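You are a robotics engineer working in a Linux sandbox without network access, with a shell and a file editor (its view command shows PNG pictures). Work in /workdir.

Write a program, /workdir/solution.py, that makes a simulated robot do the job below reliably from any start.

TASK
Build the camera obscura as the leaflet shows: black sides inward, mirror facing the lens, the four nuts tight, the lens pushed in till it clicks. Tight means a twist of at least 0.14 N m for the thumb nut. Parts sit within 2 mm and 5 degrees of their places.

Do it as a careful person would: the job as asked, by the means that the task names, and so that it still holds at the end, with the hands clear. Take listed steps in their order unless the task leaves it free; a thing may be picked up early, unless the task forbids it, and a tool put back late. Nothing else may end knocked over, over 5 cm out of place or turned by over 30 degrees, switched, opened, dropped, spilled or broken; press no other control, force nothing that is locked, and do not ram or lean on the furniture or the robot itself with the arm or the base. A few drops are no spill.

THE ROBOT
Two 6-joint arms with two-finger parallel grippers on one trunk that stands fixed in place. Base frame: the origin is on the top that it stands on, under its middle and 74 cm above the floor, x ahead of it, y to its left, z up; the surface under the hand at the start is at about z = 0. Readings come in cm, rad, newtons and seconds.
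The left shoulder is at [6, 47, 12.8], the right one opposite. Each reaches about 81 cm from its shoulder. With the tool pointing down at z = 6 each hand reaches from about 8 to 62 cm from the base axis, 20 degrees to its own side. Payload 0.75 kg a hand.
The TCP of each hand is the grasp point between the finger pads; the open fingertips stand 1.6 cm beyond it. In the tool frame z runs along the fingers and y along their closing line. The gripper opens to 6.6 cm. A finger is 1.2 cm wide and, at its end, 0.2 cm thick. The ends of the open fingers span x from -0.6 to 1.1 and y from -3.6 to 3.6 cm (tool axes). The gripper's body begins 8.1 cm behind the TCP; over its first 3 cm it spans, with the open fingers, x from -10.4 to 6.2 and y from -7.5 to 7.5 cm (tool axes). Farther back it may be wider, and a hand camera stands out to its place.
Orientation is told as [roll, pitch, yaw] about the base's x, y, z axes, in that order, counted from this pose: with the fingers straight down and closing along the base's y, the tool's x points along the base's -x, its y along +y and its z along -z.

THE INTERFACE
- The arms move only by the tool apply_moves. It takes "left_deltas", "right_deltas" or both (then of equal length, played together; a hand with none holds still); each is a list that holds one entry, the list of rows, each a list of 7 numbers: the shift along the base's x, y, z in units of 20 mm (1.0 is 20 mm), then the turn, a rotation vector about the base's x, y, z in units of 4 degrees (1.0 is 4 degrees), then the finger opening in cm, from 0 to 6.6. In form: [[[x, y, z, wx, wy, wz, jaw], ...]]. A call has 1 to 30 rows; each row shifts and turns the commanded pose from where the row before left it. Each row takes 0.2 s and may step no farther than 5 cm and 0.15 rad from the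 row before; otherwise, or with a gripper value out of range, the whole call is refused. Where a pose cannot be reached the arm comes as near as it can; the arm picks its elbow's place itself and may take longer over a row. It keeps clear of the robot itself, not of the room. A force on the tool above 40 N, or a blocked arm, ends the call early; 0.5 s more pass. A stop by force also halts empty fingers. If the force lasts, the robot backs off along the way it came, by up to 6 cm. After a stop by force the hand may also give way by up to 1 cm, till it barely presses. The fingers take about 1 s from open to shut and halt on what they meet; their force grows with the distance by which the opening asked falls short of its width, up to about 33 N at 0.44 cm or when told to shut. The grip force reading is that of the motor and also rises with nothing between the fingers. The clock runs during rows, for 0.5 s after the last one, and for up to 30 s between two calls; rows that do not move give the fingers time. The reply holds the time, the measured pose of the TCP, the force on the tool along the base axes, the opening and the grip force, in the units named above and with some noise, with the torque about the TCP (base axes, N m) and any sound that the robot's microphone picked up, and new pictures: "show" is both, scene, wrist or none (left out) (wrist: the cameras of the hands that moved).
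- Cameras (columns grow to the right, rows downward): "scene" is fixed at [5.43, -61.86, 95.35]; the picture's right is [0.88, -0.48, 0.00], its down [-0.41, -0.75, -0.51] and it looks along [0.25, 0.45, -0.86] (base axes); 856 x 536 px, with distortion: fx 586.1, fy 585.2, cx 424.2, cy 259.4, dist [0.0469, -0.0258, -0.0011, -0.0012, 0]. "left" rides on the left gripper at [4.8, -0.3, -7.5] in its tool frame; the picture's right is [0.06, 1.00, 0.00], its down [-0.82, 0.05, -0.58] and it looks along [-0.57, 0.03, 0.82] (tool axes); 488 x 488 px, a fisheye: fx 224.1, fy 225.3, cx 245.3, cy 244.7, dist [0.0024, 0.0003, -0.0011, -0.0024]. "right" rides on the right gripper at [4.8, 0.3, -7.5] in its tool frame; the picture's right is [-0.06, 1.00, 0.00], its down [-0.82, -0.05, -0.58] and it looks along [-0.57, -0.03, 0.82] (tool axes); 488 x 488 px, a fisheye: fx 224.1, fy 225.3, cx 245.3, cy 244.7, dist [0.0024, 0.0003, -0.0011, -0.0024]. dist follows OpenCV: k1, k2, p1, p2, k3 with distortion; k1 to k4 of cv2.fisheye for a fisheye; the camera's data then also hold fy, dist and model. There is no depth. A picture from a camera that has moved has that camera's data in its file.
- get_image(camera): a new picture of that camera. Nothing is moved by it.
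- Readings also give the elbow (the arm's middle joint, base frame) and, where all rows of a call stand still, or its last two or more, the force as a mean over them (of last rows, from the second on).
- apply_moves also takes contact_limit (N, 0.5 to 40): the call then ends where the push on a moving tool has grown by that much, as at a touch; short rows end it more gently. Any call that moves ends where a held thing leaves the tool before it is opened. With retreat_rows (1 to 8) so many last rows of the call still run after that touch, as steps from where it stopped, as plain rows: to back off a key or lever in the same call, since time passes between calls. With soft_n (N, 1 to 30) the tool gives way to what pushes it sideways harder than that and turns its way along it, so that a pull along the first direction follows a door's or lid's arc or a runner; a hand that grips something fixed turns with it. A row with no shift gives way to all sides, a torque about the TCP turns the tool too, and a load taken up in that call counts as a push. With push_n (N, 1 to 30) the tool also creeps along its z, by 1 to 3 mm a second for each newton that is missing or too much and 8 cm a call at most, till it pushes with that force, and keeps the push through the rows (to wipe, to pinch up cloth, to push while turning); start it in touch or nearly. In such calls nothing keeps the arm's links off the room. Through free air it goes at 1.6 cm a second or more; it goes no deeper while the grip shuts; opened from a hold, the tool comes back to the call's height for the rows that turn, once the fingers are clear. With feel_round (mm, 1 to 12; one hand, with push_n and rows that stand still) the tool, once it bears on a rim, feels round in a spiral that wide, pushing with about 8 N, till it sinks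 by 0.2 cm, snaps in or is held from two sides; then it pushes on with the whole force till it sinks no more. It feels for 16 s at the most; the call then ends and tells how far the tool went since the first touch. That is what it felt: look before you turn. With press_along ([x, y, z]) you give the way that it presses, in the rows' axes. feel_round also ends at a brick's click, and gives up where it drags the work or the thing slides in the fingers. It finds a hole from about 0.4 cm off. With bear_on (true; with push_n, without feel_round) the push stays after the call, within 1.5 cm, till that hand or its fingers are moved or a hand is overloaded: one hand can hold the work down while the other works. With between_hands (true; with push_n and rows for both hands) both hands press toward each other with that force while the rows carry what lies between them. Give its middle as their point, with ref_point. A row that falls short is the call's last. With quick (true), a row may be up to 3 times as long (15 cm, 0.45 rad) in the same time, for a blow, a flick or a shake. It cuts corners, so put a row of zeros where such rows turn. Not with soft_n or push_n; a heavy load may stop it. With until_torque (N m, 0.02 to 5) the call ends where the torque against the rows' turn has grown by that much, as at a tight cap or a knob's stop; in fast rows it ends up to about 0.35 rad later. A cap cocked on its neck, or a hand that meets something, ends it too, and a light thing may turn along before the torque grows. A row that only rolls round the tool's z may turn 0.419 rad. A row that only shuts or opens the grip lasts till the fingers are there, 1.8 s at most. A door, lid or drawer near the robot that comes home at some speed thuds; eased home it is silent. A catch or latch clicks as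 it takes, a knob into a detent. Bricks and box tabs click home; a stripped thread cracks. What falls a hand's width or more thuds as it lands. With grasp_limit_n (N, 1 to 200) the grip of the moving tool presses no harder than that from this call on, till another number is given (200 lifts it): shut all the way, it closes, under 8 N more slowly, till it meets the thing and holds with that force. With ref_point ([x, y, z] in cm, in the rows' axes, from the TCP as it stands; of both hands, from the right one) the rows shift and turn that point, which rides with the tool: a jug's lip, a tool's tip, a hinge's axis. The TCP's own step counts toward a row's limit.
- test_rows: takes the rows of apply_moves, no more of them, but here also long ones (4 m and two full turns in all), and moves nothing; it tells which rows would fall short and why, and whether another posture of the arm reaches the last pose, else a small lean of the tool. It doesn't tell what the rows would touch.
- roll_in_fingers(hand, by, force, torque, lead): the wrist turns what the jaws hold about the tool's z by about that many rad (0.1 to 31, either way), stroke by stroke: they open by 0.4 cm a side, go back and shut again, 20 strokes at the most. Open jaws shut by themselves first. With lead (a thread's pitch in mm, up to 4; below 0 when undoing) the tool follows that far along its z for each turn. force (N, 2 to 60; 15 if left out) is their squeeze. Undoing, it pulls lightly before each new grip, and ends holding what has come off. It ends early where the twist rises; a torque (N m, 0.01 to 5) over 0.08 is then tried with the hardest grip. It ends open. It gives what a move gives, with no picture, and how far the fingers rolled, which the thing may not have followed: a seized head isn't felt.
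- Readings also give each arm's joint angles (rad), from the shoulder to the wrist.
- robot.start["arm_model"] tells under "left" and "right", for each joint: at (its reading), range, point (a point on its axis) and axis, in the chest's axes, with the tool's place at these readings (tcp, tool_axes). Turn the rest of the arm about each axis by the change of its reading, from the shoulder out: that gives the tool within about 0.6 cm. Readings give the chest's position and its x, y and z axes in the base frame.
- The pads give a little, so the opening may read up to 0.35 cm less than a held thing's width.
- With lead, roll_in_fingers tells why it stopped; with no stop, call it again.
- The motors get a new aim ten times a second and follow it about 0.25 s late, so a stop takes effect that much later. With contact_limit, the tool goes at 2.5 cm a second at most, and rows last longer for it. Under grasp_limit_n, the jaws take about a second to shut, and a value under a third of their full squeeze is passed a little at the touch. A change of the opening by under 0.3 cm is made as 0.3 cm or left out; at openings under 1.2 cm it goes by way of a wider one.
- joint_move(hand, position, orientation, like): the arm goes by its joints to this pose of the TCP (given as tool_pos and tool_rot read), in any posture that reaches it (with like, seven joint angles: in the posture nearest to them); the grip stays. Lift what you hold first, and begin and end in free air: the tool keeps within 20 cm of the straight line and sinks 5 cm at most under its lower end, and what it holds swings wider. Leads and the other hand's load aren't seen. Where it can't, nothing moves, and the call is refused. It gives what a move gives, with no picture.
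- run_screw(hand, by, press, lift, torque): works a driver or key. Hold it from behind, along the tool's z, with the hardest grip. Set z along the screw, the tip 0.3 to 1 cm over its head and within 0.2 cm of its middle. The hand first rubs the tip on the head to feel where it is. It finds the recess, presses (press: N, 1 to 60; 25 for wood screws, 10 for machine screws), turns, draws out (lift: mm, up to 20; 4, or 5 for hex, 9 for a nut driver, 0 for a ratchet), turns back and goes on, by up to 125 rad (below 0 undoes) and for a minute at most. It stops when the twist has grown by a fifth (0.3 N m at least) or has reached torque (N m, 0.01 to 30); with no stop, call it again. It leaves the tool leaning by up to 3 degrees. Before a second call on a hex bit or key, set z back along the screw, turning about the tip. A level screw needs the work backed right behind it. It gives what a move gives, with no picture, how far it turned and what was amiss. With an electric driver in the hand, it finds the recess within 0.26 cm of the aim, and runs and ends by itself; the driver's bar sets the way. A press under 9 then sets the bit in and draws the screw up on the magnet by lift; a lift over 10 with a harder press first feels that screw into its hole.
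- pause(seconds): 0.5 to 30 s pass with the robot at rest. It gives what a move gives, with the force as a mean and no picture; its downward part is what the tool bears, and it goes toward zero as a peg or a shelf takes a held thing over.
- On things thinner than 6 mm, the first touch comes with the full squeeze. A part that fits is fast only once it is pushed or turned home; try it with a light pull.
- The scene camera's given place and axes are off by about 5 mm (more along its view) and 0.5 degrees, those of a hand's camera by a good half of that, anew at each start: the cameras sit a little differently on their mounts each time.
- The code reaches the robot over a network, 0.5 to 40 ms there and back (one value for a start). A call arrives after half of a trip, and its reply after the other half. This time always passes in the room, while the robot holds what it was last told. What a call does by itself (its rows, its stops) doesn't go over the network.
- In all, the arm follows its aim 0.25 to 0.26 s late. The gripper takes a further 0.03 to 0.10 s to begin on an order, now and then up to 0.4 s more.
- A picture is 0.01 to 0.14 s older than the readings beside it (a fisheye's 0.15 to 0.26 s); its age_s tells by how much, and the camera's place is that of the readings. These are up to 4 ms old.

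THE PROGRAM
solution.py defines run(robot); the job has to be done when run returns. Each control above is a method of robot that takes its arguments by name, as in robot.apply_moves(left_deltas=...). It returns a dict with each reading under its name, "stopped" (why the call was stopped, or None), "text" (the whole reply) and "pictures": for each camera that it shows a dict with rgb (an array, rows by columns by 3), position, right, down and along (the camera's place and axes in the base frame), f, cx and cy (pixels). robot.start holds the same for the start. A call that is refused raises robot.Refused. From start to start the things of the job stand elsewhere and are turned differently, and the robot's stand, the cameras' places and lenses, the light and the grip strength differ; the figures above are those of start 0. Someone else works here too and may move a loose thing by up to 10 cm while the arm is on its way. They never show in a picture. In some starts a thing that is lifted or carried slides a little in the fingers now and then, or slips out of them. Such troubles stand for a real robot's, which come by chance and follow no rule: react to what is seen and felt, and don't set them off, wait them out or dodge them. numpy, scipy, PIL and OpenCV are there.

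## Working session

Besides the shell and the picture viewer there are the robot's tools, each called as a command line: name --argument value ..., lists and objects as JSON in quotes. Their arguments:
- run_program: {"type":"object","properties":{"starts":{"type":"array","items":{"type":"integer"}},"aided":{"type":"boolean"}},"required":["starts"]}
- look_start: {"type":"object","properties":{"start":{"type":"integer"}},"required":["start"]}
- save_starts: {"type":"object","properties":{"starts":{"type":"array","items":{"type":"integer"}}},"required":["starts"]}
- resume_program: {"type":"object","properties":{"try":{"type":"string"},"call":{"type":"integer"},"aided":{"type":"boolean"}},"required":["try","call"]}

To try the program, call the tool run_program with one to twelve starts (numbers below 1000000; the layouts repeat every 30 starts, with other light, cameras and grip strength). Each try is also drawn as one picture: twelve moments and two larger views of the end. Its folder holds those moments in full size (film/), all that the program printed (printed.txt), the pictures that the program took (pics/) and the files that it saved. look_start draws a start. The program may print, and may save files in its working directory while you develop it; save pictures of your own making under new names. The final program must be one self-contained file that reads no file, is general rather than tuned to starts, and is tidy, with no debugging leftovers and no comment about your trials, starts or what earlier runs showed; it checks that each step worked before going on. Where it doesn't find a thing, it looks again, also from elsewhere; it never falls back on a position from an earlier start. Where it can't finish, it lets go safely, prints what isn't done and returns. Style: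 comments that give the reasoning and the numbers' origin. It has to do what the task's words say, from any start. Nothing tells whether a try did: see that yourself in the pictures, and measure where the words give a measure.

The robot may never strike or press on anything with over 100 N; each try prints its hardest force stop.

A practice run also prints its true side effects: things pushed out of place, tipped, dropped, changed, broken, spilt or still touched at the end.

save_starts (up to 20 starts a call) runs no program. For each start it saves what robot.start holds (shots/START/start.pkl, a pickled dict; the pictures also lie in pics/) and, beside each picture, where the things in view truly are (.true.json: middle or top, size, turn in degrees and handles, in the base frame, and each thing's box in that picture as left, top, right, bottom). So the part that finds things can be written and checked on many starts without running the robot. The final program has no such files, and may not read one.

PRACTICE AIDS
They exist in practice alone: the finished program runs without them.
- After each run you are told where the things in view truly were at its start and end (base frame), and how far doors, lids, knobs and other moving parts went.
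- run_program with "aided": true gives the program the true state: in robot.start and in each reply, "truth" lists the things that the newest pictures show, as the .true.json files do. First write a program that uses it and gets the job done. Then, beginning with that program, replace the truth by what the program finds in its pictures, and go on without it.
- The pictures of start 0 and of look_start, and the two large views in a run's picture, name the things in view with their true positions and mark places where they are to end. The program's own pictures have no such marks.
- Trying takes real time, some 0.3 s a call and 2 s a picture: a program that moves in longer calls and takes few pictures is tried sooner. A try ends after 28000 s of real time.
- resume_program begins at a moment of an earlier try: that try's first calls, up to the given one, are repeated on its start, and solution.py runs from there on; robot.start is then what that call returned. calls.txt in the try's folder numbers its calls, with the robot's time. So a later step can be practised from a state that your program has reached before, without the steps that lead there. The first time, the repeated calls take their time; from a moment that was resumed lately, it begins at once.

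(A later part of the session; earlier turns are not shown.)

run_program --starts '[91,93,94,98,100,102,104,109,114,115,116,119]' --aided true

```text
start 91: the program ran to its end; ended at 1915 s after 982 calls; force stops 0; side effects: none; picture: runs/065_start91/film.png
truly, at the start (base frame, cm): camera base middle [26.7, -12.3, 5.5], turned -77.0 degrees; mirror block middle [25.4, -52.1, 3.1], turned -62.0 degrees; grooved post middle [38.7, -6.3, 4.0], turned -65.0 degrees; grooved post middle [36.5, 14.2, 4.0], turned -83.0 degrees; grooved post middle [27.3, 25.1, 4.0], turned 148.0 degrees; grooved post middle [45.6, 28.9, 4.0], turned -137.0 degrees; side panel middle [23.4, 8.7, 4.6], turned -114.0 degrees; side panel middle [33.0, 7.8, 4.6], turned -89.0 degrees; end panel middle [38.5, 22.2, 4.6], turned -112.0 degrees; lens board middle [10.9, 26.5, 4.6], turned -59.0 degrees; top plate middle [27.8, -34.0, 1.4], turned 20.0 degrees; frosted screen middle [36.0, -50.3, 0.7], turned 105.0 degrees; viewing hood middle [66.9, -45.8, 2.8], turned -74.0 degrees; thumb nut middle [50.5, -21.4, 0.6], turned 124.0 degrees; thumb nut middle [48.9, -4.5, 0.6], turned -63.0 degrees; thumb nut middle [46.8, -26.2, 0.6], turned 109.0 degrees
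truly, at the end (base frame, cm): camera base middle [17.7, -10.7, 5.5], turned -173.0 degrees; grooved post middle [11.1, -15.9, 5.4], turned 7.0 degrees; grooved post middle [25.4, -14.0, 5.4], turned 98.0 degrees; grooved post middle [10.0, -7.4, 5.4], turned -82.0 degrees; grooved post middle [24.3, -5.5, 5.4], turned -173.0 degrees; side panel middle [18.3, -15.0, 5.6], turned 8.0 degrees; side panel middle [17.2, -6.4, 5.6], turned -173.0 degrees; end panel middle [10.6, -11.6, 5.6], turned -83.0 degrees; lens board middle [25.3, -9.8, 5.6], turned 97.0 degrees; top plate middle [17.7, -10.7, 10.8], turned -173.0 degrees; frosted screen middle [15.8, -10.9, 10.9], turned -173.0 degrees; viewing hood middle [15.8, -10.9, 12.9], turned -173.0 degrees; thumb nut middle [24.3, -5.5, 10.8], turned -109.0 degrees; thumb nut middle [11.1, -15.9, 10.8], turned 139.0 degrees; thumb nut middle [25.4, -14.0, 10.8], turned -42.0 degrees; thumb nut middle [10.0, -7.4, 10.8], turned -16.0 degrees
3/0.13 h 0.12 #935
 ?0.73 [0 0 0] [ 0  0 -1] -0.1 t0
 ?0.72 [0 0 0] [0 0 0] -0.1 t0
heard: snap #971
lens r 54 True  0.83 seen 0.76/0.76 p6 0.10 -5 p10 0.02 -24 p14 -0.14 -28 h -0.11 #975
BUILT 1906.2

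start 93: the program ran to its end; ended at 2758 s after 1375 calls; force stops 4, the hardest at 48 N; side effects: none; picture: runs/065_start93/film.png
truly, at the start (base frame, cm): camera base middle [18.8, -1.8, 5.5], turned -87.0 degrees; mirror block middle [19.6, -34.3, 3.1], turned -83.0 degrees; grooved post middle [35.3, 26.0, 4.0], turned -70.0 degrees; grooved post middle [15.1, 27.5, 4.0], turned 111.0 degrees; grooved post middle [40.4, 22.2, 4.0], turned 61.0 degrees; grooved post middle [8.1, 29.2, 4.0], turned -19.0 degrees; side panel middle [15.0, 16.2, 4.6], turned -57.0 degrees; side panel middle [25.0, 18.9, 4.6], turned -59.0 degrees; end panel middle [32.1, 33.5, 4.6], turned -93.0 degrees; lens board middle [21.3, 36.1, 4.6], turned -104.0 degrees; top plate middle [1.9, -16.2, 1.4], turned -72.0 degrees; frosted screen middle [30.0, -49.8, 0.7], turned -44.0 degrees; viewing hood middle [41.3, 0.1, 2.8], turned 3.0 degrees; thumb nut middle [36.3, 8.0, 0.6], turned 74.0 degrees; thumb nut middle [47.6, -18.1, 0.6], turned -162.0 degrees; thumb nut middle [40.3, -35.9, 0.6], turned 31.0 degrees
truly, at the end (base frame, cm): camera base middle [19.2, 1.2, 5.5], turned -10.0 degrees; grooved post middle [11.3, -1.8, 5.4], turned -10.0 degrees; grooved post middle [27.1, 4.1, 5.4], turned 169.0 degrees; grooved post middle [25.5, -4.4, 5.4], turned 80.0 degrees; grooved post middle [12.9, 6.7, 5.4], turned -100.0 degrees; side panel middle [18.4, -3.1, 5.6], turned -10.0 degrees; side panel middle [20.0, 5.5, 5.6], turned 170.0 degrees; end panel middle [26.2, -0.1, 5.6], turned 80.0 degrees; lens board middle [11.6, 2.6, 5.6], turned -101.0 degrees; top plate middle [19.1, 1.1, 10.8], turned -10.0 degrees; frosted screen middle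 [21.1, 0.8, 10.9], turned -100.0 degrees; viewing hood middle [21.1, 0.8, 12.9], turned -11.0 degrees; thumb nut middle [27.0, 4.1, 10.8], turned 74.0 degrees; thumb nut middle [12.9, 6.7, 10.8], turned 16.0 degrees; thumb nut middle [25.4, -4.4, 10.8], turned -111.0 degrees; thumb nut middle [11.3, -1.8, 10.8], turned -99.0 degrees
82 h 0.82 #1318
TROUBLE the lens does not go into its seat #1320
heard: snap #1362
lens l 46 True  1.02 0.64 seen 0.42/0.42 p6 0.15 -7 p10 0.11 -12 p14 0.09 -15 p18 -0.03 -19 h 0.04 #1366
BUILT 2743.8

start 94: the program ran to its end; ended at 1747 s after 871 calls; force stops 0; side effects: none; picture: runs/065_start94/film.png
truly, at the start (base frame, cm): camera base middle [24.0, 15.1, 5.5], turned -135.0 degrees; mirror block middle [28.7, -22.6, 3.1], turned -76.0 degrees; grooved post middle [46.6, 10.0, 4.0], turned 57.0 degrees; grooved post middle [51.4, 60.3, 4.0], turned 129.0 degrees; grooved post middle [44.5, 51.3, 4.0], turned -33.0 degrees; grooved post middle [42.7, 24.0, 4.0], turned 71.0 degrees; side panel middle [26.0, 35.4, 4.6], turned -88.0 degrees; side panel middle [35.2, 40.1, 4.6], turned -80.0 degrees; end panel middle [44.4, 43.6, 4.6], turned -73.0 degrees; lens board middle [20.0, 55.4, 4.6], turned -109.0 degrees; top plate middle [16.9, -7.1, 1.4], turned -7.0 degrees; frosted screen middle [17.6, -22.0, 0.7], turned 91.0 degrees; viewing hood middle [42.8, -12.5, 2.8], turned 77.0 degrees; thumb nut middle [39.9, 10.7, 0.6], turned 86.0 degrees; thumb nut middle [52.2, 16.6, 0.6], turned 109.0 degrees; thumb nut middle [45.0, -0.3, 0.6], turned 142.0 degrees
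truly, at the end (base frame, cm): camera base middle [17.6, 9.7, 5.5], turned -131.0 degrees; grooved post middle [16.2, 1.5, 5.4], turned 49.0 degrees; grooved post middle [19.1, 18.0, 5.4], turned -130.0 degrees; grooved post middle [25.6, 12.4, 5.4], turned 139.0 degrees; grooved post middle [9.7, 7.1, 5.4], turned -40.0 degrees; side panel middle [20.9, 6.9, 5.6], turned 49.0 degrees; end panel middle [13.0, 4.3, 5.6], turned -40.0 degrees; lens board middle [22.7, 15.6, 5.6], turned 139.0 degrees; top plate middle [17.6, 9.8, 10.8], turned -131.0 degrees; frosted screen middle [16.3, 8.2, 10.9], turned -41.0 degrees; viewing hood middle [16.3, 8.3, 12.9], turned -131.0 degrees; thumb nut middle [9.7, 7.1, 10.8], turned 156.0 degrees; thumb nut middle [25.6, 12.4, 10.8], turned -8.0 degrees; thumb nut middle [16.2, 1.5, 10.8], turned 5.0 degrees; thumb nut middle [19.1, 18.0, 10.8], turned -119.0 degrees; lens barrel middle [23.9, 17.0, 5.6], turned 139.0 degrees
.1 t0
 ?0.66 [0 0 0] [0 0 0] -0.1 t0
relay lens r [ 20. -22.   2.] #826
heard: snap #860
lens l 47 True  0.81 seen 0.72/0.72 p6 0.24 -2 p10 0.14 -13 p14 0.07 -18 p18 -0.02 -20 h 0.01 #864
BUILT 1737.8

start 98: the program ran to its end; ended at 1635 s after 824 calls; force stops 0; side effects: none; picture: runs/065_start98/film.png
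truly, at the start (base frame, cm): camera base middle [20.9, -7.0, 5.5], turned -89.0 degrees; mirror block middle [24.3, -50.5, 3.1], turned -44.0 degrees; grooved post middle [38.2, -25.3, 4.0], turned 147.0 degrees; grooved post middle [26.5, 38.6, 4.0], turned 88.0 degrees; grooved post middle [35.4, 23.4, 4.0], turned -157.0 degrees; grooved post middle [26.0, 12.8, 4.0], turned -96.0 degrees; side panel middle [17.9, 11.0, 4.6], turned -84.0 degrees; side panel middle [33.0, 0.9, 4.6], turned -76.0 degrees; end panel middle [28.9, 31.5, 4.6], turned -98.0 degrees; lens board middle [13.8, 26.0, 4.6], turned -56.0 degrees; top plate middle [22.2, -31.5, 1.4], turned -94.0 degrees; frosted screen middle [0.8, -24.5, 0.7], turned 11.0 degrees; viewing hood middle [40.6, -34.3, 2.8], turned -68.0 degrees; thumb nut middle [32.3, -12.3, 0.6], turned -135.0 degrees; thumb nut middle [31.4, -19.0, 0.6], turned 125.0 degrees; thumb nut middle [7.6, -14.3, 0.6], turned -79.0 degrees
truly, at the end (base frame, cm): camera base middle [15.9, -4.2, 5.5], turned 10.0 degrees; mirror block middle [17.9, -3.8, 4.9], turned 10.0 degrees; grooved post middle [9.6, -9.7, 5.4], turned 11.0 degrees; grooved post middle [23.8, -7.1, 5.4], turned 101.0 degrees; grooved post middle [22.2, 1.4, 5.4], turned -170.0 degrees; grooved post middle [8.1, -1.2, 5.4], turned -80.0 degrees; side panel middle [15.2, 0.1, 5.6], turned -170.0 degrees; side panel middle [16.7, -8.4, 5.6], turned 10.0 degrees; end panel middle [23.0, -2.9, 5.6], turned 100.0 degrees; lens board middle [8.3, -5.5, 5.6], turned -80.0 degrees; top plate middle [15.9, -4.2, 10.8], turned 10.0 degrees; frosted screen middle [0.8, -24.5, 0.7], turned 11.0 degrees; viewing hood middle [40.6, -34.3, 2.8], turned -68.0 degrees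; thumb nut middle [5.3, 14.8, 0.6], turned 162.0 degrees; thumb nut middle [23.8, -7.1, 10.8], turned 132.0 degrees; thumb nut middle [22.3, 1.4, 10.8], turned 103.0 degrees
 27 h 0.03 #618
nut r 1 True  0.72 0.70 tug 0.03 s5 s6 T 17 16 24 20 h 0.13 #714
nut l 2 True  0.36 tug 0.01 s5 T 11 19 19 23 h -0.17 #818
STOPPED there is no way to bring the nut to its seat 4 1629.7

start 100: the program ran to its end; ended at 1850 s after 950 calls; force stops 0; side effects: none; picture: runs/065_start100/film.png
truly, at the start (base frame, cm): camera base middle [37.1, -1.1, 5.5], turned -97.0 degrees; mirror block middle [27.7, -42.2, 3.1], turned -82.0 degrees; grooved post middle [50.3, -4.5, 4.0], turned 65.0 degrees; grooved post middle [31.6, 13.0, 4.0], turned 168.0 degrees; grooved post middle [31.8, 30.3, 4.0], turned 172.0 degrees; grooved post middle [44.6, 12.1, 4.0], turned 28.0 degrees; side panel middle [22.3, 25.3, 4.6], turned -85.0 degrees; side panel middle [38.8, 22.3, 4.6], turned -64.0 degrees; end panel middle [40.3, 39.9, 4.6], turned -97.0 degrees; lens board middle [18.6, 38.2, 4.6], turned -74.0 degrees; top plate middle [11.3, -17.5, 1.4], turned 1.0 degrees; frosted screen middle [17.3, -35.3, 0.7], turned 51.0 degrees; viewing hood middle [47.6, -27.5, 2.8], turned -49.0 degrees; thumb nut middle [37.0, 32.7, 0.6], turned 95.0 degrees; thumb nut middle [20.9, -5.6, 0.6], turned 170.0 degrees; thumb nut middle [11.7, -3.1, 0.6], turned 169.0 degrees
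truly, at the end (base frame, cm): camera base middle [20.2, 4.7, 5.5], turned -41.0 degrees; grooved post middle [17.6, 12.7, 5.4], turned -131.0 degrees; grooved post middle [11.9, 6.2, 5.4], turned -41.0 degrees; lens board middle [14.3, 9.8, 5.6], turned -131.0 degrees; top plate middle [20.1, 4.7, 10.8], turned -41.0 degrees; frosted screen middle [21.6, 3.4, 10.9], turned -132.0 degrees; viewing hood middle [21.6, 3.4, 12.9], turned -41.0 degrees; thumb nut middle [11.9, 6.2, 10.8], turned 162.0 degrees; thumb nut middle [17.6, 12.7, 10.8], turned 30.0 degrees; thumb nut middle [22.7, -3.3, 10.8], turned 3.0 degrees; thumb nut middle [28.4, 3.2, 10.8], turned 134.0 degrees; lens barrel middle [12.9, 11.0, 5.6], turned -131.0 degrees; slotted holder middle [40.5, 39.9, 1.1], turned -97.0 degrees; slotted holder middle [19.2, 38.4, 1.1], turned -74.0 degrees; lens cradle middle [35.3, -28.0, 0.9], turned -111.0 degrees; slotted holder middle [22.4, 25.3, 1.1], turned -86.0 degrees
 ?0.64 [0 1 0] [1 0 0] -0.1 t0
relay lens r [  4. -22.   2.] #905
heard: snap #938
lens l 50 True  0.94 0.43 seen 0.44/0.44 p6 0.32 -7 p10 0.15 -9 p14 -0.02 -15 p18 -0.16 -20 h -0.10 #942
BUILT 1837.1

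start 102: the program ran to its end; ended at 1732 s after 755 calls; force stops 0; side effects: none; picture: runs/065_start102/film.png
truly, at the start (base frame, cm): camera base middle [25.2, -5.8, 5.5], turned -78.0 degrees; mirror block middle [27.7, -47.7, 3.1], turned -73.0 degrees; grooved post middle [37.1, 1.3, 4.0], turned -100.0 degrees; grooved post middle [44.8, 23.4, 4.0], turned -30.0 degrees; grooved post middle [22.5, 42.1, 4.0], turned -7.0 degrees; grooved post middle [39.0, 29.1, 4.0], turned 87.0 degrees; side panel middle [20.5, 13.2, 4.6], turned -120.0 degrees; side panel middle [34.3, 15.7, 4.6], turned -90.0 degrees; end panel middle [24.7, 34.6, 4.6], turned -86.0 degrees; lens board middle [8.6, 19.6, 4.6], turned -108.0 degrees; top plate middle [22.9, -27.9, 1.4], turned 95.0 degrees; frosted screen middle [-1.8, -32.6, 0.7], turned 177.0 degrees; viewing hood middle [41.5, -21.1, 2.8], turned 55.0 degrees; thumb nut middle [27.8, 20.4, 0.6], turned -120.0 degrees; thumb nut middle [47.6, -35.4, 0.6], turned -128.0 degrees; thumb nut middle [8.3, -9.7, 0.6], turned 155.0 degrees
truly, at the end (base frame, cm): camera base middle [29.3, -1.5, 5.5], turned 99.0 degrees; mirror block middle [29.0, 0.4, 4.9], turned 99.0 degrees; grooved post middle [34.7, -7.9, 5.4], turned 99.0 degrees; grooved post middle [23.9, 4.9, 5.4], turned -81.0 degrees; grooved post middle [32.4, 6.3, 5.4], turned -171.0 degrees; grooved post middle [26.2, -9.3, 5.4], turned 9.0 degrees; side panel middle [33.5, -0.9, 5.6], turned 99.0 degrees; side panel middle [25.0, -2.3, 5.6], turned -81.0 degrees; end panel middle [28.1, 5.5, 5.6], turned -170.0 degrees; lens board middle [30.6, -9.2, 5.6], turned 9.0 degrees; top plate middle [29.4, -1.6, 10.8],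 turned 99.0 degrees; frosted screen middle [-1.8, -32.6, 0.7], turned 177.0 degrees; viewing hood middle [41.5, -21.1, 2.8], turned 55.0 degrees; thumb nut middle [27.5, 15.0, 0.6], turned 147.0 degrees; thumb nut middle [16.4, -0.6, 0.6], turned -105.0 degrees; thumb nut middle [34.7, -7.9, 10.8], turned 134.0 degrees
53
nut r 3 False  0.80 0.76 tug 0.55 h 0.27 #684
heard: thud #701
nut r 0 False  1.65 1.64 tug 0.54 h 1.35 #727
TROUBLE the nut is lost #727
LOST nut [25. -2. 10.] #729
STOPPED not found: nut 6 1727.3

start 104: the program ran to its end; ended at 1838 s after 931 calls; force stops 0; side effects: none; picture: runs/065_start104/film.png
truly, at the start (base frame, cm): camera base middle [33.5, 10.3, 5.5], turned -81.0 degrees; mirror block middle [17.9, -28.5, 3.1], turned -42.0 degrees; grooved post middle [14.1, 18.5, 4.0], turned -81.0 degrees; grooved post middle [47.2, 49.7, 4.0], turned 121.0 degrees; grooved post middle [42.7, 26.2, 4.0], turned 102.0 degrees; grooved post middle [39.0, 56.5, 4.0], turned -96.0 degrees; side panel middle [17.5, 30.2, 4.6], turned -65.0 degrees; side panel middle [30.8, 35.2, 4.6], turned -114.0 degrees; end panel middle [36.5, 49.3, 4.6], turned -84.0 degrees; lens board middle [20.0, 44.2, 4.6], turned -109.0 degrees; top plate middle [37.7, -14.1, 1.4], turned -85.0 degrees; frosted screen middle [13.0, 1.9, 0.7], turned 96.0 degrees; viewing hood middle [53.1, -17.4, 2.8], turned -14.0 degrees; thumb nut middle [29.5, 25.0, 0.6], turned -178.0 degrees; thumb nut middle [44.9, 16.6, 0.6], turned 38.0 degrees; thumb nut middle [47.0, -2.1, 0.6], turned -156.0 degrees
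truly, at the end (base frame, cm): camera base middle [19.1, 6.1, 5.5], turned -47.0 degrees; grooved post middle [20.8, -2.1, 5.4], turned 43.0 degrees; grooved post middle [11.0, 8.5, 5.4], turned -47.0 degrees; grooved post middle [17.3, 14.4, 5.4], turned -138.0 degrees; side panel middle [15.9, 3.2, 5.6], turned -47.0 degrees; lens board middle [13.9, 11.9, 5.6], turned -137.0 degrees; top plate middle [19.1, 6.2, 10.8], turned -48.0 degrees; frosted screen middle [20.4, 4.7, 10.9], turned -48.0 degrees; viewing hood middle [20.4, 4.8, 12.9], turned -48.0 degrees; thumb nut middle [17.3, 14.3, 10.8], turned -108.0 degrees; thumb nut middle [11.0, 8.5, 10.8], turned 109.0 degrees; thumb nut middle [20.7, -2.1, 10.8], turned -134.0 degrees; thumb nut middle [27.1, 3.8, 10.8], turned 101.0 degrees; lens barrel middle [12.6, 13.3, 5.6], turned -138.0 degrees; slotted holder middle [36.6, 49.3, 1.1], turned -84.0 degrees; slotted holder middle [20.6, 44.0, 1.1], turned -109.0 degrees
[0 0 0] [1 0 0] -0.1 t0
relay lens r [ 10. -24.   2.] #882
heard: snap #919
lens l 46 True  0.62 seen 0.62/0.62 p6 0.57 -5 p10 0.39 -8 p14 0.09 -8 p18 -0.03 -19 p22 -0.15 -24 h -0.01 #923
BUILT 1825.3

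start 109: the program ran to its end; ended at 1768 s after 883 calls; force stops 0; side effects: none; picture: runs/065_start109/film.png
truly, at the start (base frame, cm): camera base middle [33.1, -0.9, 5.5], turned -98.0 degrees; mirror block middle [15.4, -30.1, 3.1], turned -75.0 degrees; grooved post middle [45.0, -8.5, 4.0], turned -7.0 degrees; grooved post middle [30.7, 14.0, 4.0], turned 180.0 degrees; grooved post middle [37.7, 36.9, 4.0], turned -118.0 degrees; grooved post middle [32.1, 45.1, 4.0], turned -59.0 degrees; side panel middle [26.3, 21.5, 4.6], turned -89.0 degrees; side panel middle [38.5, 18.4, 4.6], turned -105.0 degrees; end panel middle [44.9, 36.0, 4.6], turned -91.0 degrees; lens board middle [17.9, 33.5, 4.6], turned -87.0 degrees; top plate middle [29.6, -26.0, 1.4], turned 8.0 degrees; frosted screen middle [29.2, -41.7, 0.7], turned 65.0 degrees; viewing hood middle [47.6, -26.0, 2.8], turned 93.0 degrees; thumb nut middle [51.7, 4.6, 0.6], turned 145.0 degrees; thumb nut middle [47.3, -17.4, 0.6], turned -37.0 degrees; thumb nut middle [18.8, 0.1, 0.6], turned 95.0 degrees
truly, at the end (base frame, cm): camera base middle [27.7, 2.0, 5.5], turned -103.0 degrees; grooved post middle [30.4, -6.0, 5.4], turned 77.0 degrees; grooved post middle [25.1, 10.0, 5.4], turned -102.0 degrees; grooved post middle [33.5, 8.1, 5.4], turned 167.0 degrees; grooved post middle [21.9, -4.1, 5.4], turned -12.0 degrees; side panel middle [23.5, 2.9, 5.6], turned -103.0 degrees; side panel middle [31.9, 1.0, 5.6], turned 77.0 degrees; end panel middle [26.2, -5.0, 5.6], turned -13.0 degrees; lens board middle [29.5, 9.5, 5.6], turned 167.0 degrees; top plate middle [27.7, 2.0, 10.8], turned -103.0 degrees; frosted screen middle [27.2, 0.1, 10.9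], turned -13.0 degrees; viewing hood middle [27.2, 0.1, 12.9], turned -103.0 degrees; thumb nut middle [33.5, 8.0, 10.8], turned -107.0 degrees; thumb nut middle [30.3, -6.0, 10.8], turned -176.0 degrees; thumb nut middle [22.0, -4.1, 10.8], turned -34.0 degrees; thumb nut middle [25.1, 9.9, 10.8], turned -10.0 degrees
?0.59 [ 0  0 -1] [ 0  0 -1] -0.1 t0
relay lens r [  8. -22.   2.] #836
heard: snap #872
lens l 51 True  0.71 seen 0.62/0.62 p6 0.11 -4 p10 0.05 -14 p14 0.04 -20 p18 -0.04 -23 h -0.02 #876
BUILT 1760.3

start 114: the program ran to its end; ended at 1815 s after 879 calls; force stops 0; side effects: none; picture: runs/065_start114/film.png
truly, at the start (base frame, cm): camera base middle [17.8, -8.7, 5.5], turned -102.0 degrees; mirror block middle [27.6, -45.2, 3.1], turned -94.0 degrees; grooved post middle [26.8, 5.2, 4.0], turned 148.0 degrees; grooved post middle [36.2, -16.0, 4.0], turned 80.0 degrees; grooved post middle [13.9, 19.3, 4.0], turned -11.0 degrees; grooved post middle [35.9, 9.7, 4.0], turned -45.0 degrees; side panel middle [7.9, 9.7, 4.6], turned -60.0 degrees; side panel middle [18.5, 13.3, 4.6], turned -90.0 degrees; end panel middle [26.6, 17.8, 4.6], turned -88.0 degrees; lens board middle [6.7, 29.8, 4.6], turned -56.0 degrees; top plate middle [21.8, -31.9, 1.4], turned -165.0 degrees; frosted screen middle [-4.3, -29.0, 0.7], turned -68.0 degrees; viewing hood middle [22.9, -59.9, 2.8], turned -81.0 degrees; thumb nut middle [37.3, -22.9, 0.6], turned 72.0 degrees; thumb nut middle [-1.7, -21.6, 0.6], turned 85.0 degrees; thumb nut middle [30.9, -19.5, 0.6], turned -100.0 degrees
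truly, at the end (base frame, cm): camera base middle [18.2, -10.2, 5.5], turned -112.0 degrees; grooved post middle [11.4, -15.3, 5.4], turned -23.0 degrees; grooved post middle [16.9, -1.9, 5.4], turned -112.0 degrees; grooved post middle [24.9, -5.2, 5.4], turned 158.0 degrees; side panel middle [22.1, -11.9, 5.6], turned 68.0 degrees; side panel middle [14.2, -8.6, 5.6], turned -112.0 degrees; lens board middle [21.0, -3.1, 5.6], turned 158.0 degrees; top plate middle [18.2, -10.2, 10.8], turned -113.0 degrees; frosted screen middle [17.4, -12.0, 10.9], turned 67.0 degrees; viewing hood middle [17.4, -12.0, 12.9], turned -112.0 degrees; thumb nut middle [16.9, -2.0, 10.8], turned -126.0 degrees; thumb nut middle [11.5, -15.3, 10.8], turned -59.0 degrees; thumb nut middle [19.4, -18.5, 10.8], turned -107.0 degrees; thumb nut middle [24.8, -5.1, 10.8], turned 148.0 degrees; lens barrel middle [21.8, -1.3, 5.6], turned -22.0 degrees; lens cradle middle [39.1, -41.2, 0.9], turned -57.0 degrees
 -0.1 t0
 ?0.76 [0 0 0] [0 1 0] -0.1 t0
relay lens r [38. -8.  2.] #836
heard: snap #868
lens l 60 True  0.88 seen 0.89/0.89 p6 0.62 -5 p10 0.23 -8 p14 0.00 -17 p18 -0.09 -26 h -0.02 #872
BUILT 1805.1

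start 115: the program ran to its end; ended at 2830 s after 1451 calls; force stops 7, the hardest at 40 N; side effects: obscura lens is still touched; picture: runs/065_start115/film.png
truly, at the start (base frame, cm): camera base middle [31.2, -0.5, 5.5], turned -88.0 degrees; mirror block middle [22.3, -36.9, 3.1], turned -44.0 degrees; grooved post middle [52.9, 29.6, 4.0], turned 5.0 degrees; grooved post middle [40.9, 46.8, 4.0], turned 90.0 degrees; grooved post middle [42.1, 20.7, 4.0], turned 86.0 degrees; grooved post middle [45.3, 27.7, 4.0], turned 121.0 degrees; side panel middle [12.6, 13.2, 4.6], turned -67.0 degrees; side panel middle [23.4, 25.7, 4.6], turned -78.0 degrees; end panel middle [31.3, 35.6, 4.6], turned -62.0 degrees; lens board middle [12.4, 31.8, 4.6], turned -116.0 degrees; top plate middle [15.3, -22.5, 1.4], turned 4.0 degrees; frosted screen middle [44.7, -25.5, 0.7], turned 76.0 degrees; viewing hood middle [35.8, -21.9, 2.8], turned 176.0 degrees; thumb nut middle [48.5, 0.1, 0.6], turned 68.0 degrees; thumb nut middle [28.5, 16.3, 0.6], turned 28.0 degrees; thumb nut middle [13.5, 3.7, 0.6], turned 26.0 degrees
truly, at the end (base frame, cm): camera base middle [25.8, 0.4, 5.5], turned -104.0 degrees; grooved post middle [19.9, -5.5, 5.4], turned -13.0 degrees; grooved post middle [23.3, 8.4, 5.4], turned -105.0 degrees; grooved post middle [31.7, 6.3, 5.4], turned 168.0 degrees; grooved post middle [28.2, -7.6, 5.4], turned 76.0 degrees; side panel middle [21.6, 1.4, 5.6], turned 76.0 degrees; side panel middle [30.0, -0.7, 5.6], turned 76.0 degrees; end panel middle [24.0, -6.6, 5.6], turned -14.0 degrees; lens board middle [27.4, 6.8, 5.6], turned -14.0 degrees; top plate middle [25.8, 0.3, 10.8], turned -104.0 degrees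; frosted screen middle [25.3, -1.6, 10.9], turned -14.0 degrees; viewing hood middle [25.3, -1.6, 12.9], turned -104.0 degrees; thumb nut middle [28.2, -7.7, 10.8], turned -91.0 degrees; thumb nut middle [31.7, 6.3, 10.8], turned -15.0 degrees; thumb nut middle [23.3, 8.4, 10.8], turned 98.0 degrees; thumb nut middle [19.9, -5.6, 10.8], turned 164.0 degrees
~^^^^^^^^^^^^^
  File "/workdir/dev/harness.py", line 11, in g
    if s.n>1450: raise RuntimeError('too many calls')
                 ^^^^^^^^^^^^^^^^^^^^^^^^^^^^^^^^^^^^
RuntimeError: too many calls

2 p22 -0.51 -19 p26 -0.83 -26 p30 -1.80 -26 h -1.75 #1423
lens l 59 False  0.63 seen 0.62/0.62 p6 0.20 -8 p10 0.18 -17 p14 0.11 -21 p18 0.07 -24 p22 -0.06 -29 p26 -0.25 -28 p30 -1.06 -23 h -0.99 #1449

start 116: the program ran to its end; ended at 1946 s after 1003 calls; force stops 0; side effects: none; picture: runs/065_start116/film.png
truly, at the start (base frame, cm): camera base middle [35.9, -4.3, 5.5], turned -82.0 degrees; mirror block middle [8.3, -30.2, 3.1], turned -109.0 degrees; grooved post middle [25.0, 5.6, 4.0], turned 167.0 degrees; grooved post middle [36.7, 43.4, 4.0], turned -145.0 degrees; grooved post middle [8.9, 34.0, 4.0], turned 135.0 degrees; grooved post middle [22.6, 14.4, 4.0], turned 3.0 degrees; side panel middle [12.1, 17.0, 4.6], turned -77.0 degrees; side panel middle [28.8, 16.5, 4.6], turned -87.0 degrees; end panel middle [31.8, 31.3, 4.6], turned -87.0 degrees; lens board middle [21.1, 37.3, 4.6], turned -71.0 degrees; top plate middle [22.4, -25.6, 1.4], turned -87.0 degrees; frosted screen middle [55.9, -36.3, 0.7], turned 88.0 degrees; viewing hood middle [39.3, -27.0, 2.8], turned -116.0 degrees; thumb nut middle [37.9, 14.3, 0.6], turned 40.0 degrees; thumb nut middle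 [6.3, -4.6, 0.6], turned 110.0 degrees; thumb nut middle [6.9, -10.2, 0.6], turned -55.0 degrees
truly, at the end (base frame, cm): camera base middle [17.3, -3.4, 5.5], turned -74.0 degrees; grooved post middle [15.2, -11.5, 5.4], turned 17.0 degrees; grooved post middle [19.5, 4.7, 5.4], turned -164.0 degrees; grooved post middle [23.5, -9.2, 5.4], turned 106.0 degrees; grooved post middle [11.2, 2.3, 5.4], turned -73.0 degrees; side panel middle [13.2, -4.6, 5.6], turned -74.0 degrees; end panel middle [19.3, -10.3, 5.6], turned 16.0 degrees; lens board middle [15.2, 4.0, 5.6], turned -164.0 degrees; top plate middle [17.4, -3.4, 10.8], turned -74.0 degrees; frosted screen middle [17.9, -5.3, 10.9], turned 16.0 degrees; viewing hood middle [18.0, -5.2, 12.9], turned -74.0 degrees; thumb nut middle [19.5, 4.7, 10.8], turned 106.0 degrees; thumb nut middle [11.2, 2.3, 10.8], turned 175.0 degrees; thumb nut middle [15.2, -11.5, 10.8], turned -74.0 degrees; thumb nut middle [23.4, -9.2, 10.8], turned -142.0 degrees; lens barrel middle [14.7, 5.8, 5.6], turned -165.0 degrees
 1 0] [1 0 0] -0.1 t0
relay lens r [40. -6.  2.] #952
heard: snap #992
lens l 35 True  0.96 0.54 seen 0.41/0.41 p6 0.43 -5 p10 0.33 -7 p14 0.10 -7 p18 -0.06 -18 p22 -0.27 -28 h -0.13 #996
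BUILT 1937.9

start 119: the program ran to its end; ended at 2744 s after 1241 calls; force stops 0; side effects: none; picture: runs/065_start119/film.png
truly, at the start (base frame, cm): camera base middle [34.3, -9.7, 5.5], turned -102.0 degrees; mirror block middle [22.9, -47.6, 3.1], turned -80.0 degrees; grooved post middle [47.5, 13.7, 4.0], turned 71.0 degrees; grooved post middle [31.9, 27.4, 4.0], turned -115.0 degrees; grooved post middle [24.8, 31.9, 4.0], turned -36.0 degrees; grooved post middle [39.6, 33.1, 4.0], turned 37.0 degrees; side panel middle [24.4, 13.0, 4.6], turned -103.0 degrees; side panel middle [40.1, 13.7, 4.6], turned -57.0 degrees; end panel middle [48.8, 28.9, 4.6], turned -93.0 degrees; lens board middle [17.4, 29.3, 4.6], turned -96.0 degrees; top plate middle [30.8, -31.3, 1.4], turned 99.0 degrees; frosted screen middle [37.5, -50.2, 0.7], turned -91.0 degrees; viewing hood middle [12.0, -9.7, 2.8], turned 168.0 degrees; thumb nut middle [46.2, -1.2, 0.6], turned -64.0 degrees; thumb nut middle [46.9, -25.2, 0.6], turned 48.0 degrees; thumb nut middle [32.6, -43.1, 0.6], turned 102.0 degrees
truly, at the end (base frame, cm): camera base middle [21.0, -3.1, 5.5], turned 143.0 degrees; grooved post middle [12.7, -2.2, 5.4], turned -37.0 degrees; grooved post middle [17.9, 4.7, 5.4], turned -127.0 degrees; grooved post middle [24.2, -10.9, 5.4], turned 53.0 degrees; grooved post middle [29.4, -4.0, 5.4], turned 143.0 degrees; side panel middle [18.4, -6.6, 5.6], turned -37.0 degrees; side panel middle [23.6, 0.3, 5.6], turned 143.0 degrees; lens board middle [27.2, -7.8, 5.6], turned 53.0 degrees; top plate middle [21.0, -3.1, 10.8], turned 142.0 degrees; frosted screen middle [5.2, 13.9, 0.7], turned 45.0 degrees; viewing hood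 middle [19.4, -1.8, 12.9], turned 143.0 degrees; thumb nut middle [29.3, -4.0, 10.8], turned -111.0 degrees; thumb nut middle [17.9, 4.6, 10.8], turned -101.0 degrees; thumb nut middle [12.7, -2.2, 10.8], turned -63.0 degrees; thumb nut middle [24.2, -10.9, 10.8], turned -25.0 degrees; lens barrel middle [28.7, -8.9, 5.6], turned -126.0 degrees
.57 [ 0 -1  0] [0 0 0] -0.1 t0
 ?0.57 [0 0 0] [-1  0  0] -0.1 t0
heard: snap #1230
lens r 62 True  1.03 0.69 seen 0.72/0.72 p6 0.18 -6 p10 0.08 -13 p14 0.05 -17 p18 -0.06 -19 h 0.06 #1234
BUILT 2736.0
```

```bash
cd /workdir; for s in 119 115 98 102 93; do echo "=== $s"; grep -v "^  \|^push\|^site\|^seek\|^\[" runs/065_start$s/log.txt | cut -c1-150 | grep -v "^ ?.*[-0]0*\.[01] t0$" | head -90 | tail -60 | grep -v "^post.*True\|^drag" | head -48; done
```

```text
=== 119
relay hood r [ -2. -24.   3.] #38
TROUBLE the mirror block is lost #96
LOST mirror block [ 23. -48.   3.] #98
mirr r 30 True  0.08 seen 0.08/0.08 h 0.08 #119
 ?0.47 [ 2 -1  5] [-1  0  0] 0.4 t1
 ?0.61 [-1  0  4] [-1 -1  0] 0.4 t1
post l 30 False  9.31 9.02 8.77 8.51 seen 8.47/8.47 h 5.00 #273
 ?0.71 [-1  0  3] [0 0 0] 0.2 t0
side l 1 True  7.13 6.37 seen 6.34/6.24 h -0.05 #322
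side l 11 False  7.01 6.52 seen 6.64/7.22 h 6.64 #353
side l 19 True  7.31 6.73 seen 6.74/6.73 h -0.01 #367
end  l 11 False  7.58 7.41 7.22 7.18 6.99 6.87 seen 7.27/6.56 h 6.24 #412
end  l 27 False  7.56 6.38 seen 6.44/6.27 h 2.18 #427
end  l 27 False  7.32 6.63 seen 6.61/6.67 h 2.19 #441
end  l 14 False  7.67 7.57 7.05 6.74 seen 6.77/5.89 h 6.77 #454
end  l 2 True  7.45 6.74 seen 6.76/6.86 h -0.03 #469
lens l 44 True  7.30 6.69 seen 6.69/6.68 h -0.02 #506
 ?0.47 [ 0  1 -1] [0 0 1] 0.0 t90
 ?0.54 [-1  1 -1] [0 0 0] 0.0 t91
top  r 4 True  1.43 1.00 0.46 seen 0.29/0.29 h 0.04 #534
nut r 1 True  0.40 tug 0.02 s5 T 7 3 1 7 s6 T 18 17 19 23 h -0.09 #646
nut r 1 True  0.33 tug 0.02 s5 T 13 20 22 25 h 0.00 #734
relay nut r [ 22. -30.   1.] #756
nut r 1 True  0.51 tug 0.05 s5 s6 T 18 20 20 25 h 0.15 #879
relay nut l [-2. 18.  1.] #902
nut l 1 True  0.30 tug 0.01 s5 T 19 19 20 19 h -0.08 #1002
scre r 1 False  0.28 0.25 0.25 0.18 0.17 0.16 h 0.16 #1033
scre r 4 True  0.01 seen 0.02/0.02 h 0.04 #1043
 ?0.54 [ 0 -1  3] [-6  4  0] 0.5 t7
 ?0.52 [1 0 3] [-7  3  0] 0.5 t7
 ?0.51 [0 0 4] [-6  4  0] 0.5 t7
 ?0.17 [0 0 2] [0 0 0] 0.5 t7
 ?0.30 [0 0 2] [0 0 0] 0.5 t7
hood r 2 False  1.23 1.13 1.04 1.07 0.94 0.86 0.90 h 0.90 #1092
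hood r 1 False  1.25 1.18 1.17 1.16 1.09 h 1.09 #1107
hood r 3 False  1.22 1.11 1.12 1.00 0.95 0.65 0.75 0.75 h 0.75 #1130
hood r 2 False  1.14 0.95 0.76 0.78 0.82 h 0.82 #1148
hood r 2 False  1.20 1.03 0.84 0.93 h 0.93 #1163
hood r 1 False  0.89 0.58 0.38 0.31 0.26 0.22 h 0.22 #1178
hood r 3 True  0.81 0.14 seen 0.11/0.11 h 0.02 #1189
heard: snap #1230
lens r 62 True  1.03 0.69 seen 0.72/0.72 p6 0.18 -6 p10 0.08 -13 p14 0.05 -17 p18 -0.06 -19 h 0.06 #1234
BUILT 2736.0
=== 115
TROUBLE the nut is lost #42
LOST nut [28. 17.  4.] #44
relay nut r [ 30. -50.   1.] #70
relay nut l [-2. 16.  1.] #86
mirr r 0 True  0.01 seen 0.03/0.03 h 0.03 #120
 ?0.50 [-1 -1  4] [0 1 0] 0.4 t0
side l 1 True  7.48 6.66 seen 6.73/6.82 h 0.03 #299
side l 14 True  7.41 6.87 seen 6.91/6.93 h -0.01 #332
end  l 25 True  7.55 6.65 seen 6.40/6.39 h 0.01 #367
lens l 29 True  7.26 6.65 seen 6.61/6.56 h -0.00 #399
 ?0.65 [0 0 0] [0 1 0] 0.0 t90
 ?0.55 [0 0 0] [ 0  0 -1] 0.0 t90
top  r 28 True  1.85 1.60 1.01 0.58 seen 0.15/0.15 h 0.06 #430
nut l 1 True  0.37 tug 0.16 s5 T 14 17 19 22 h -0.11 #519
nut r 2 True  0.43 tug 0.01 s5 T 15 23 20 21 h -0.04 #607
relay nut l [  6. -18.   1.] #627
nut r 2 True  0.44 tug 0.20 s5 T 14 16 24 26 h 0.06 #715
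relay nut l [40. 24.  1.] #735
nut l 0 True  0.28 tug 0.28 s5 T 17 21 25 24 h -0.01 #807
scre r 13 True  0.08 seen 0.06/0.06 h -0.04 #834
hood r 14 True  0.75 0.56 0.06 seen 0.08/0.08 h 0.04 #866
relay lens r [  4. -22.   2.] #893
lens l 49 False  0.76 seen 0.74/0.74 p6 0.32 -3 p10 0.25 -16 p14 0.15 -19 p18 0.11 -23 p22 0.06 -25 p26 -0.74 -18 p30 -1.20 -29 h -1.15 #936
lens l 54 False  0.72 seen 0.72/0.72 p6 0.27 -6 p10 0.24 -17 p14 0.17 -21 p18 0.09 -23 p22 -0.02 -28 p26 -0.19 -29 p30 -0.59 -29 p34 -1.17 -32 h -1.13
lens l 52 False  0.83 seen 0.78/0.78 p6 0.11 -2 p10 -0.75 -3 p14 -1.65 -10 h -1.61 #985
lens l 55 False  0.66 seen 0.72/0.72 p6 0.17 -1 p10 -0.65 -2 p14 -1.44 -10 h -1.42 #1006
lens l 56 False  0.70 seen 0.63/0.63 p6 0.04 -3 p10 -0.99 -1 h -1.00 #1027
lens l 58 False  0.83 seen 0.80/0.80 p6 0.17 -2 p10 -0.65 -3 p14 -1.51 -10 h -1.50 #1048
lens l 53 False  0.77 seen 0.75/0.75 p6 0.24 -2 p10 -0.60 -3 p14 -1.53 -9 h -1.44 #1071
lens l 52 False  0.73 seen 0.71/0.71 p6 0.08 -1 p10 -0.82 -2 p14 -1.56 -13 h -1.50 #1095
TROUBLE the lens does not go into its seat #1097
TROUBLE the lens is lost #1109
LOST lens [  4. -22.   2.] #1111
lens l 30 False  0.86 seen 0.89/0.89 p6 0.31 -5 p10 0.29 -20 p14 0.27 -22 p18 0.17 -21 p22 0.02 -24 p26 -0.21 -27 p30 -0.85 -25 p34 -1.53 -30 h -1.16 
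lens l 13 False  0.79 seen 0.80/0.80 p6 0.36 -10 p10 0.23 -23 p14 0.15 -28 p18 0.05 -30 p22 -0.02 -34 p26 0.06 -2 h 0.19 #1186
lens l 13 False  0.68 seen 0.66/0.66 p6 0.44 -13 p10 0.33 -20 p14 0.20 -22 p18 -0.02 -27 p22 -0.11 -35 p26 -0.02 -2 h 0.08 #1212
lens l 12 False  0.65 seen 0.65/0.65 p6 0.44 -11 p10 0.37 -21 p14 0.31 -24 p18 0.18 -27 p22 0.15 -32 p26 0.09 -36 p30 0.26 -1 h 0.22 #1242
lens l 13 False  0.72 seen 0.70/0.70 p6 0.42 -13 p10 0.34 -18 p14 0.23 -23 p18 0.04 -27 p22 -0.04 -34 p26 0.05 -1 h 0.22 #1268
lens l 13 False  0.63 seen 0.62/0.62 p6 0.44 -14 p10 0.40 -20 p14 0.31 -22 p18 0.17 -27 p22 0.06 -32 p26 -0.07 -34 p30 0.02 -5 h 0.03 #1296
lens l 12 False  0.70 seen 0.76/0.76 p6 0.51 -11 p10 0.49 -22 p14 0.35 -24 p18 0.17 -29 p22 0.09 -34 p26 0.33 -4 h 0.31 #1322
lens l 13 False  0.68 seen 0.64/0.64 p6 0.43 -15 p10 0.35 -21 p14 0.30 -25 p18 0.20 -26 p22 0.05 -29 p26 -0.07 -36 p30 0.16 -3 h 0.16 #1349
TROUBLE the lens does not go into its seat #1351
lens l 59 False  0.61 seen 0.60/0.60 p6 0.25 -8 p10 -0.27 -9 p14 -0.93 -12 h -0.90 #1395
lens l 59 False  0.64 seen 0.61/0.61 p6 0.23 -8 p10 0.22 -18 p14 0.13 -19 p18 0.01 -22 p22 -0.51 -19 p26 -0.83 -26 p30 -1.80 -26 h -1.75 #1423
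lens l 59 False  0.63 seen 0.62/0.62 p6 0.20 -8 p10 0.18 -17 p14 0.11 -21 p18 0.07 -24 p22 -0.06 -29 p26 -0.25 -28 p30 -1.06 -23 h -0.99 #1449
Traceback (most recent call last):
RuntimeError: too many calls

=== 98
TROUBLE the nut is lost #35
LOST nut [ 33. -12.   4.] #35
relay nut l [-2. 22.  1.] #59
relay nut r [ 6. 14.  1.] #78
mirr r 1 True  -0.01 seen 0.01/0.01 h -0.01 #140
 ?0.71 [-1  0  4] [0 0 1] 0.4 t1
 ?0.61 [1 0 5] [ 1  0 -1] 0.4 t1
 ?0.67 [0 0 4] [-1  0  0] 0.4 t1
side l 4 True  7.25 6.45 seen 6.44/6.78 h 0.02 #330
 ?0.59 [-1 -1 -1] [-1  0  0] 0.0 t1
 ?0.79 [-1 -1 -1] [-1  0  0] 0.0 t1
side r 15 True  7.50 6.65 seen 6.56/6.63 h -0.09 #364
end  l 15 True  7.56 6.91 seen 6.96/6.90 h 0.08 #403
lens l 10 False  7.57 7.50 7.45 7.41 h 7.41 #435
lens l 10 True  8.02 7.41 6.85 seen 6.83/6.80 h 0.03 #453
 ?0.64 [-1  0  0] [0 0 0] 0.0 t90
 ?0.67 [-1  0  0] [0 0 0] 0.0 t90
TROUBLE the top plate is lost #474
LOST top plate [ 23. -32.   5.] #474
TROUBLE the top plate is lost #488
LOST top plate [ 23. -31.   5.] #488
top  r 3 True  1.57 0.74 0.25 seen 0.13/0.13 h 0.13 #513
nut r 1 True  0.25 tug 0.03 s5 s6 s7 T 16 21 18 27 h 0.03 #618
nut r 1 True  0.72 0.70 tug 0.03 s5 s6 T 17 16 24 20 h 0.13 #714
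nut l 2 True  0.36 tug 0.01 s5 T 11 19 19 23 h -0.17 #818
Traceback (most recent call last):
f_rig.Stuck: there is no way to bring the nut to its seat

STOPPED there is no way to bring the nut to its seat 4 1629.7
=== 102
relay nut r [ -0. -18.   1.] #37
mirr r 1 True  0.03 seen 0.06/0.06 h 0.04 #108
mirr r 8 True  0.10 seen -0.00/-0.00 h -0.02 #137
 ?0.68 [1 0 5] [ 1 -1 -1] 0.4 t1
 ?0.72 [0 0 4] [ 1  0 -1] 0.4 t1
 ?0.61 [-1 -1  4] [ 0 -1  0] 0.4 t0
relay post l [36.  0.  4.] #272
TROUBLE the post is lost #274
LOST post [36.  0.  4.] #276
 ?0.65 [0 0 4] [0 1 0] 0.4 t1
side l 0 True  7.41 6.75 seen 6.74/6.77 h 0.03 #343
side r 30 True  7.27 6.65 seen 6.63/6.74 h -0.08 #379
end  l 13 True  7.30 6.72 seen 6.76/6.73 h 0.05 #412
lens l 15 True  7.81 7.73 7.36 6.65 seen 6.66/6.69 h 0.11 #444
 ?0.75 [0 1 0] [-1  0  0] 0.0 t91
 ?0.60 [-1  0  0] [-1  0  0] 0.0 t91
top  r 3 True  1.16 0.64 0.23 seen 0.15/0.15 h 0.14 #472
nut r 1 True  0.36 tug 0.12 s5 T 11 16 20 26 h 0.10 #563
heard: thud #620
nut l 1 False  0.68 0.65 tug 0.20 h 0.08 #651
TROUBLE the nut is lost #651
LOST nut [22.  2. 11.] #653
nut r 3 False  0.80 0.76 tug 0.55 h 0.27 #684
heard: thud #701
nut r 0 False  1.65 1.64 tug 0.54 h 1.35 #727
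TROUBLE the nut is lost #727
LOST nut [25. -2. 10.] #729
Traceback (most recent call last):
f_rig.Stuck: not found: nut

STOPPED not found: nut 6 1727.3
=== 93
mirr r 14 True  0.09 seen 0.14/0.14 h 0.12 #77
 ?0.72 [0 1 5] [1 1 0] 0.4 t1
 ?0.50 [0 0 3] [ 1 -1 -1] 0.4 t1
 ?0.58 [ 0 -1  4] [-1 -1  0] 0.4 t1
side l 0 True  7.51 6.75 seen 6.74/6.64 h 0.06 #249
side l 16 True  7.82 7.38 6.93 6.55 seen 6.51/6.57 h 0.32 #286
end  l 16 True  7.26 6.59 seen 6.60/6.57 h -0.06 #321
lens l 2 True  7.33 6.66 seen 6.64/6.71 h 0.04 #355
 ?0.44 [0 1 1] [0 0 0] 0.0 t90
 ?0.58 [0 1 1] [1 0 0] 0.0 t90
top  r 15 True  1.70 1.15 0.81 0.41 seen -0.08/-0.08 h -0.23 #386
nut r 2 True  0.33 tug 0.05 s5 T 15 18 22 26 h -0.04 #473
nut r 1 True  0.30 tug 0.04 s5 T 19 20 21 31 h -0.10 #566
TROUBLE the nut is lost #582
LOST nut [36.  7.  9.] #582
nut l 1 True  0.39 tug 0.18 s5 T 20 19 20 23 h 0.12 #664
TROUBLE the nut is lost #671
LOST nut [ 48. -19.   1.] #671
nut r 1 True  0.43 tug 0.03 s5 s6 T 15 19 25 25 h 0.05 #777
scre r 2 True  0.10 seen 0.08/0.08 h -0.05 #801
hood r 14 True  0.85 0.10 seen 0.04/0.04 h -0.01 #828
TROUBLE the lens is lost #842
LOST lens [ 29. -35.   3.] #844
relay lens r [40. -0.  2.] #863
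lens l 61 False  1.10 1.22 1.55 h 1.55 #901
lens l 63 False  1.79 h 1.79 #912
lens l 62 False  1.76 h 1.76 #921
lens l 62 False  1.66 h 1.66 #932
lens l 62 False  1.61 h 1.61 #943
lens l 62 False  1.56 h 1.56 #954
lens l 62 False  1.53 h 1.53 #965
lens l 62 False  1.53 h 1.53 #976
TROUBLE the lens does not go into its seat #978
lens l 61 False  1.68 h 1.68 #1015
lens l 60 False  1.69 h 1.69 #1030
lens l 61 False  1.89 h 1.89 #1041
lens l 62 False  1.80 h 1.80 #1052
lens l 63 False  2.01 h 2.01 #1063
lens l 62 False  1.95 h 1.95 #1074
lens l 60 False  1.90 h 1.90 #1085
lens l 62 False  1.91 h 1.91 #1100
TROUBLE the lens does not go into its seat #1102
lens l 61 False  1.05 0.73 seen 0.56/0.56 h 0.56 #1140
lens l 61 False  0.51 seen 0.71/0.71 p6 0.74 -18 p10 0.73 -20 p14 0.72 -24 p18 0.70 -25 p22 0.73 -1 h 0.63 #1169
lens l 60 False  0.94 0.63 seen 0.28/0.28 p6 0.18 -6 p10 0.18 -10 p14 0.16 -14 p18 0.15 -19 p22 0.12 -22 p26 -0.53 -22 p30 -0.54 -28 p34 -0.54 -30 h -
lens l 52 False  0.84 seen 1.36/1.36 h 1.36 #1212
lens l 57 False  0.92 0.64 seen 0.39/0.39 p6 0.38 -7 p10 0.34 -13 p14 0.30 -15 p18 0.26 -20 p22 0.24 -22 p26 -0.90 -19 h -0.85 #1240
lens l 50 False  0.90 0.61 seen 0.44/0.44 p6 0.38 -8 p10 0.31 -12 p14 0.21 -15 p18 0.10 -20 p22 0.05 -22 p26 -0.04 -27 p30 -0.05 -28 p34 -0.12 -31 h -
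```

```bash
cd /workdir; for d in runs/065_start*; do echo $d $(stat -c %y $d/survey.pkl | cut -c12-19) $(stat -c %y $d/log.txt | cut -c12-19) $(stat -c %y $d/film.png | cut -c12-19) $(grep "^\[step" $d/log.txt | tail -1); done; nproc; uptime; df -h /workdir | tail -1; du -sh runs/065*|head -3; grep -n "lens board\|take lens board" runs/065_start115/log.txt | head; grep -n -A14 "take lens board" runs/065_start115/log.txt | head -40 | cut -c1-150
```

```text
runs/065_start100 06:04:22 06:51:10 00:00:00 [step9] call 947 t=1837 cpu=214
runs/065_start102 06:03:59 06:46:20 00:00:00 [step5] call 478 t=1052 cpu=173
runs/065_start104 06:02:36 06:52:43 00:00:00 [step9] call 928 t=1825 cpu=228
runs/065_start109 06:02:38 06:47:51 00:00:00 [step9] call 881 t=1760 cpu=200
runs/065_start114 06:04:59 06:52:23 00:00:00 [step9] call 877 t=1805 cpu=235
runs/065_start115 06:06:15 07:46:20 00:00:00 [step8] call 878 t=1814 cpu=238
runs/065_start116 06:04:47 06:56:45 00:00:00 [step9] call 1001 t=1938 cpu=270
runs/065_start119 06:03:42 07:39:15 00:00:00 [step9] call 1239 t=2736 cpu=609
runs/065_start91 06:04:19 06:55:12 00:00:00 [step9] call 980 t=1906 cpu=216
runs/065_start93 06:05:24 07:40:10 00:00:00 [step9] call 1371 t=2744 cpu=477
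runs/065_start94 06:02:07 06:47:21 00:00:00 [step9] call 869 t=1738 cpu=227
runs/065_start98 06:04:49 06:43:45 00:00:00 [step5] call 519 t=1118 cpu=180
2
 09:52:53 up 1 day,  6:30,  0 users,  load average: 0.00, 0.01, 0.00
/dev/vda        252G   19G   63G  23% /
315M	runs/065_start100
312M	runs/065_start102
340M	runs/065_start104
316:  take lens board left cost 1.6 lean 30 
316:  take lens board left cost 1.6 lean 30 
317-   377 lens b 0.25 mm [ 0.1 -0.4  0.1] deg [-0.  -0.  -0.1]
318-   377 lens b 0.25 0.25 mm [-0.  -0.   0.1] deg [-0. -0. -0.]
319-   bare 0.03 of 145
320-   379 lens b 0.35 mm [-0.3 -0.7 -0.1] deg [-0.  -0.   0.1]
321-   379 lens b 0.35 0.36 mm [ 0.  -0.  -0.1] deg [-0. -0.  0.]
322-   bare 0.02 of 223
323-   381 lens b 0.26 mm [0.9 1.  0. ] deg [ 0.   0.  -0.5]
324-   381 lens b 0.31 0.27 mm [0.5 0.9 0. ] deg [ 0. -0. -0.]
325-   bare 0.04 of 355
326-   381 at grasp off mm [ 0.2 -0.  -0.2] deg [-0.3 -0.2 -0.2] Fz -2.3 gap 2.43
327-   382 shut off mm [ 0.3 -1.1  1. ] deg [-0.5 -0.4 -0.3] Fz -0.2 gap 0.3
328-   387 build 0.68 mm [-0.5  1.4 -0.7] deg [-0.   0.  -0.2]
329-   387 load 0.51 mm [-4.   0.4  2.1] deg [0.2 1.5 0. ]
330-   389 build 0.67 mm [ 0.1  0.2 -0.2] deg [-0.   0.   0.1]
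```

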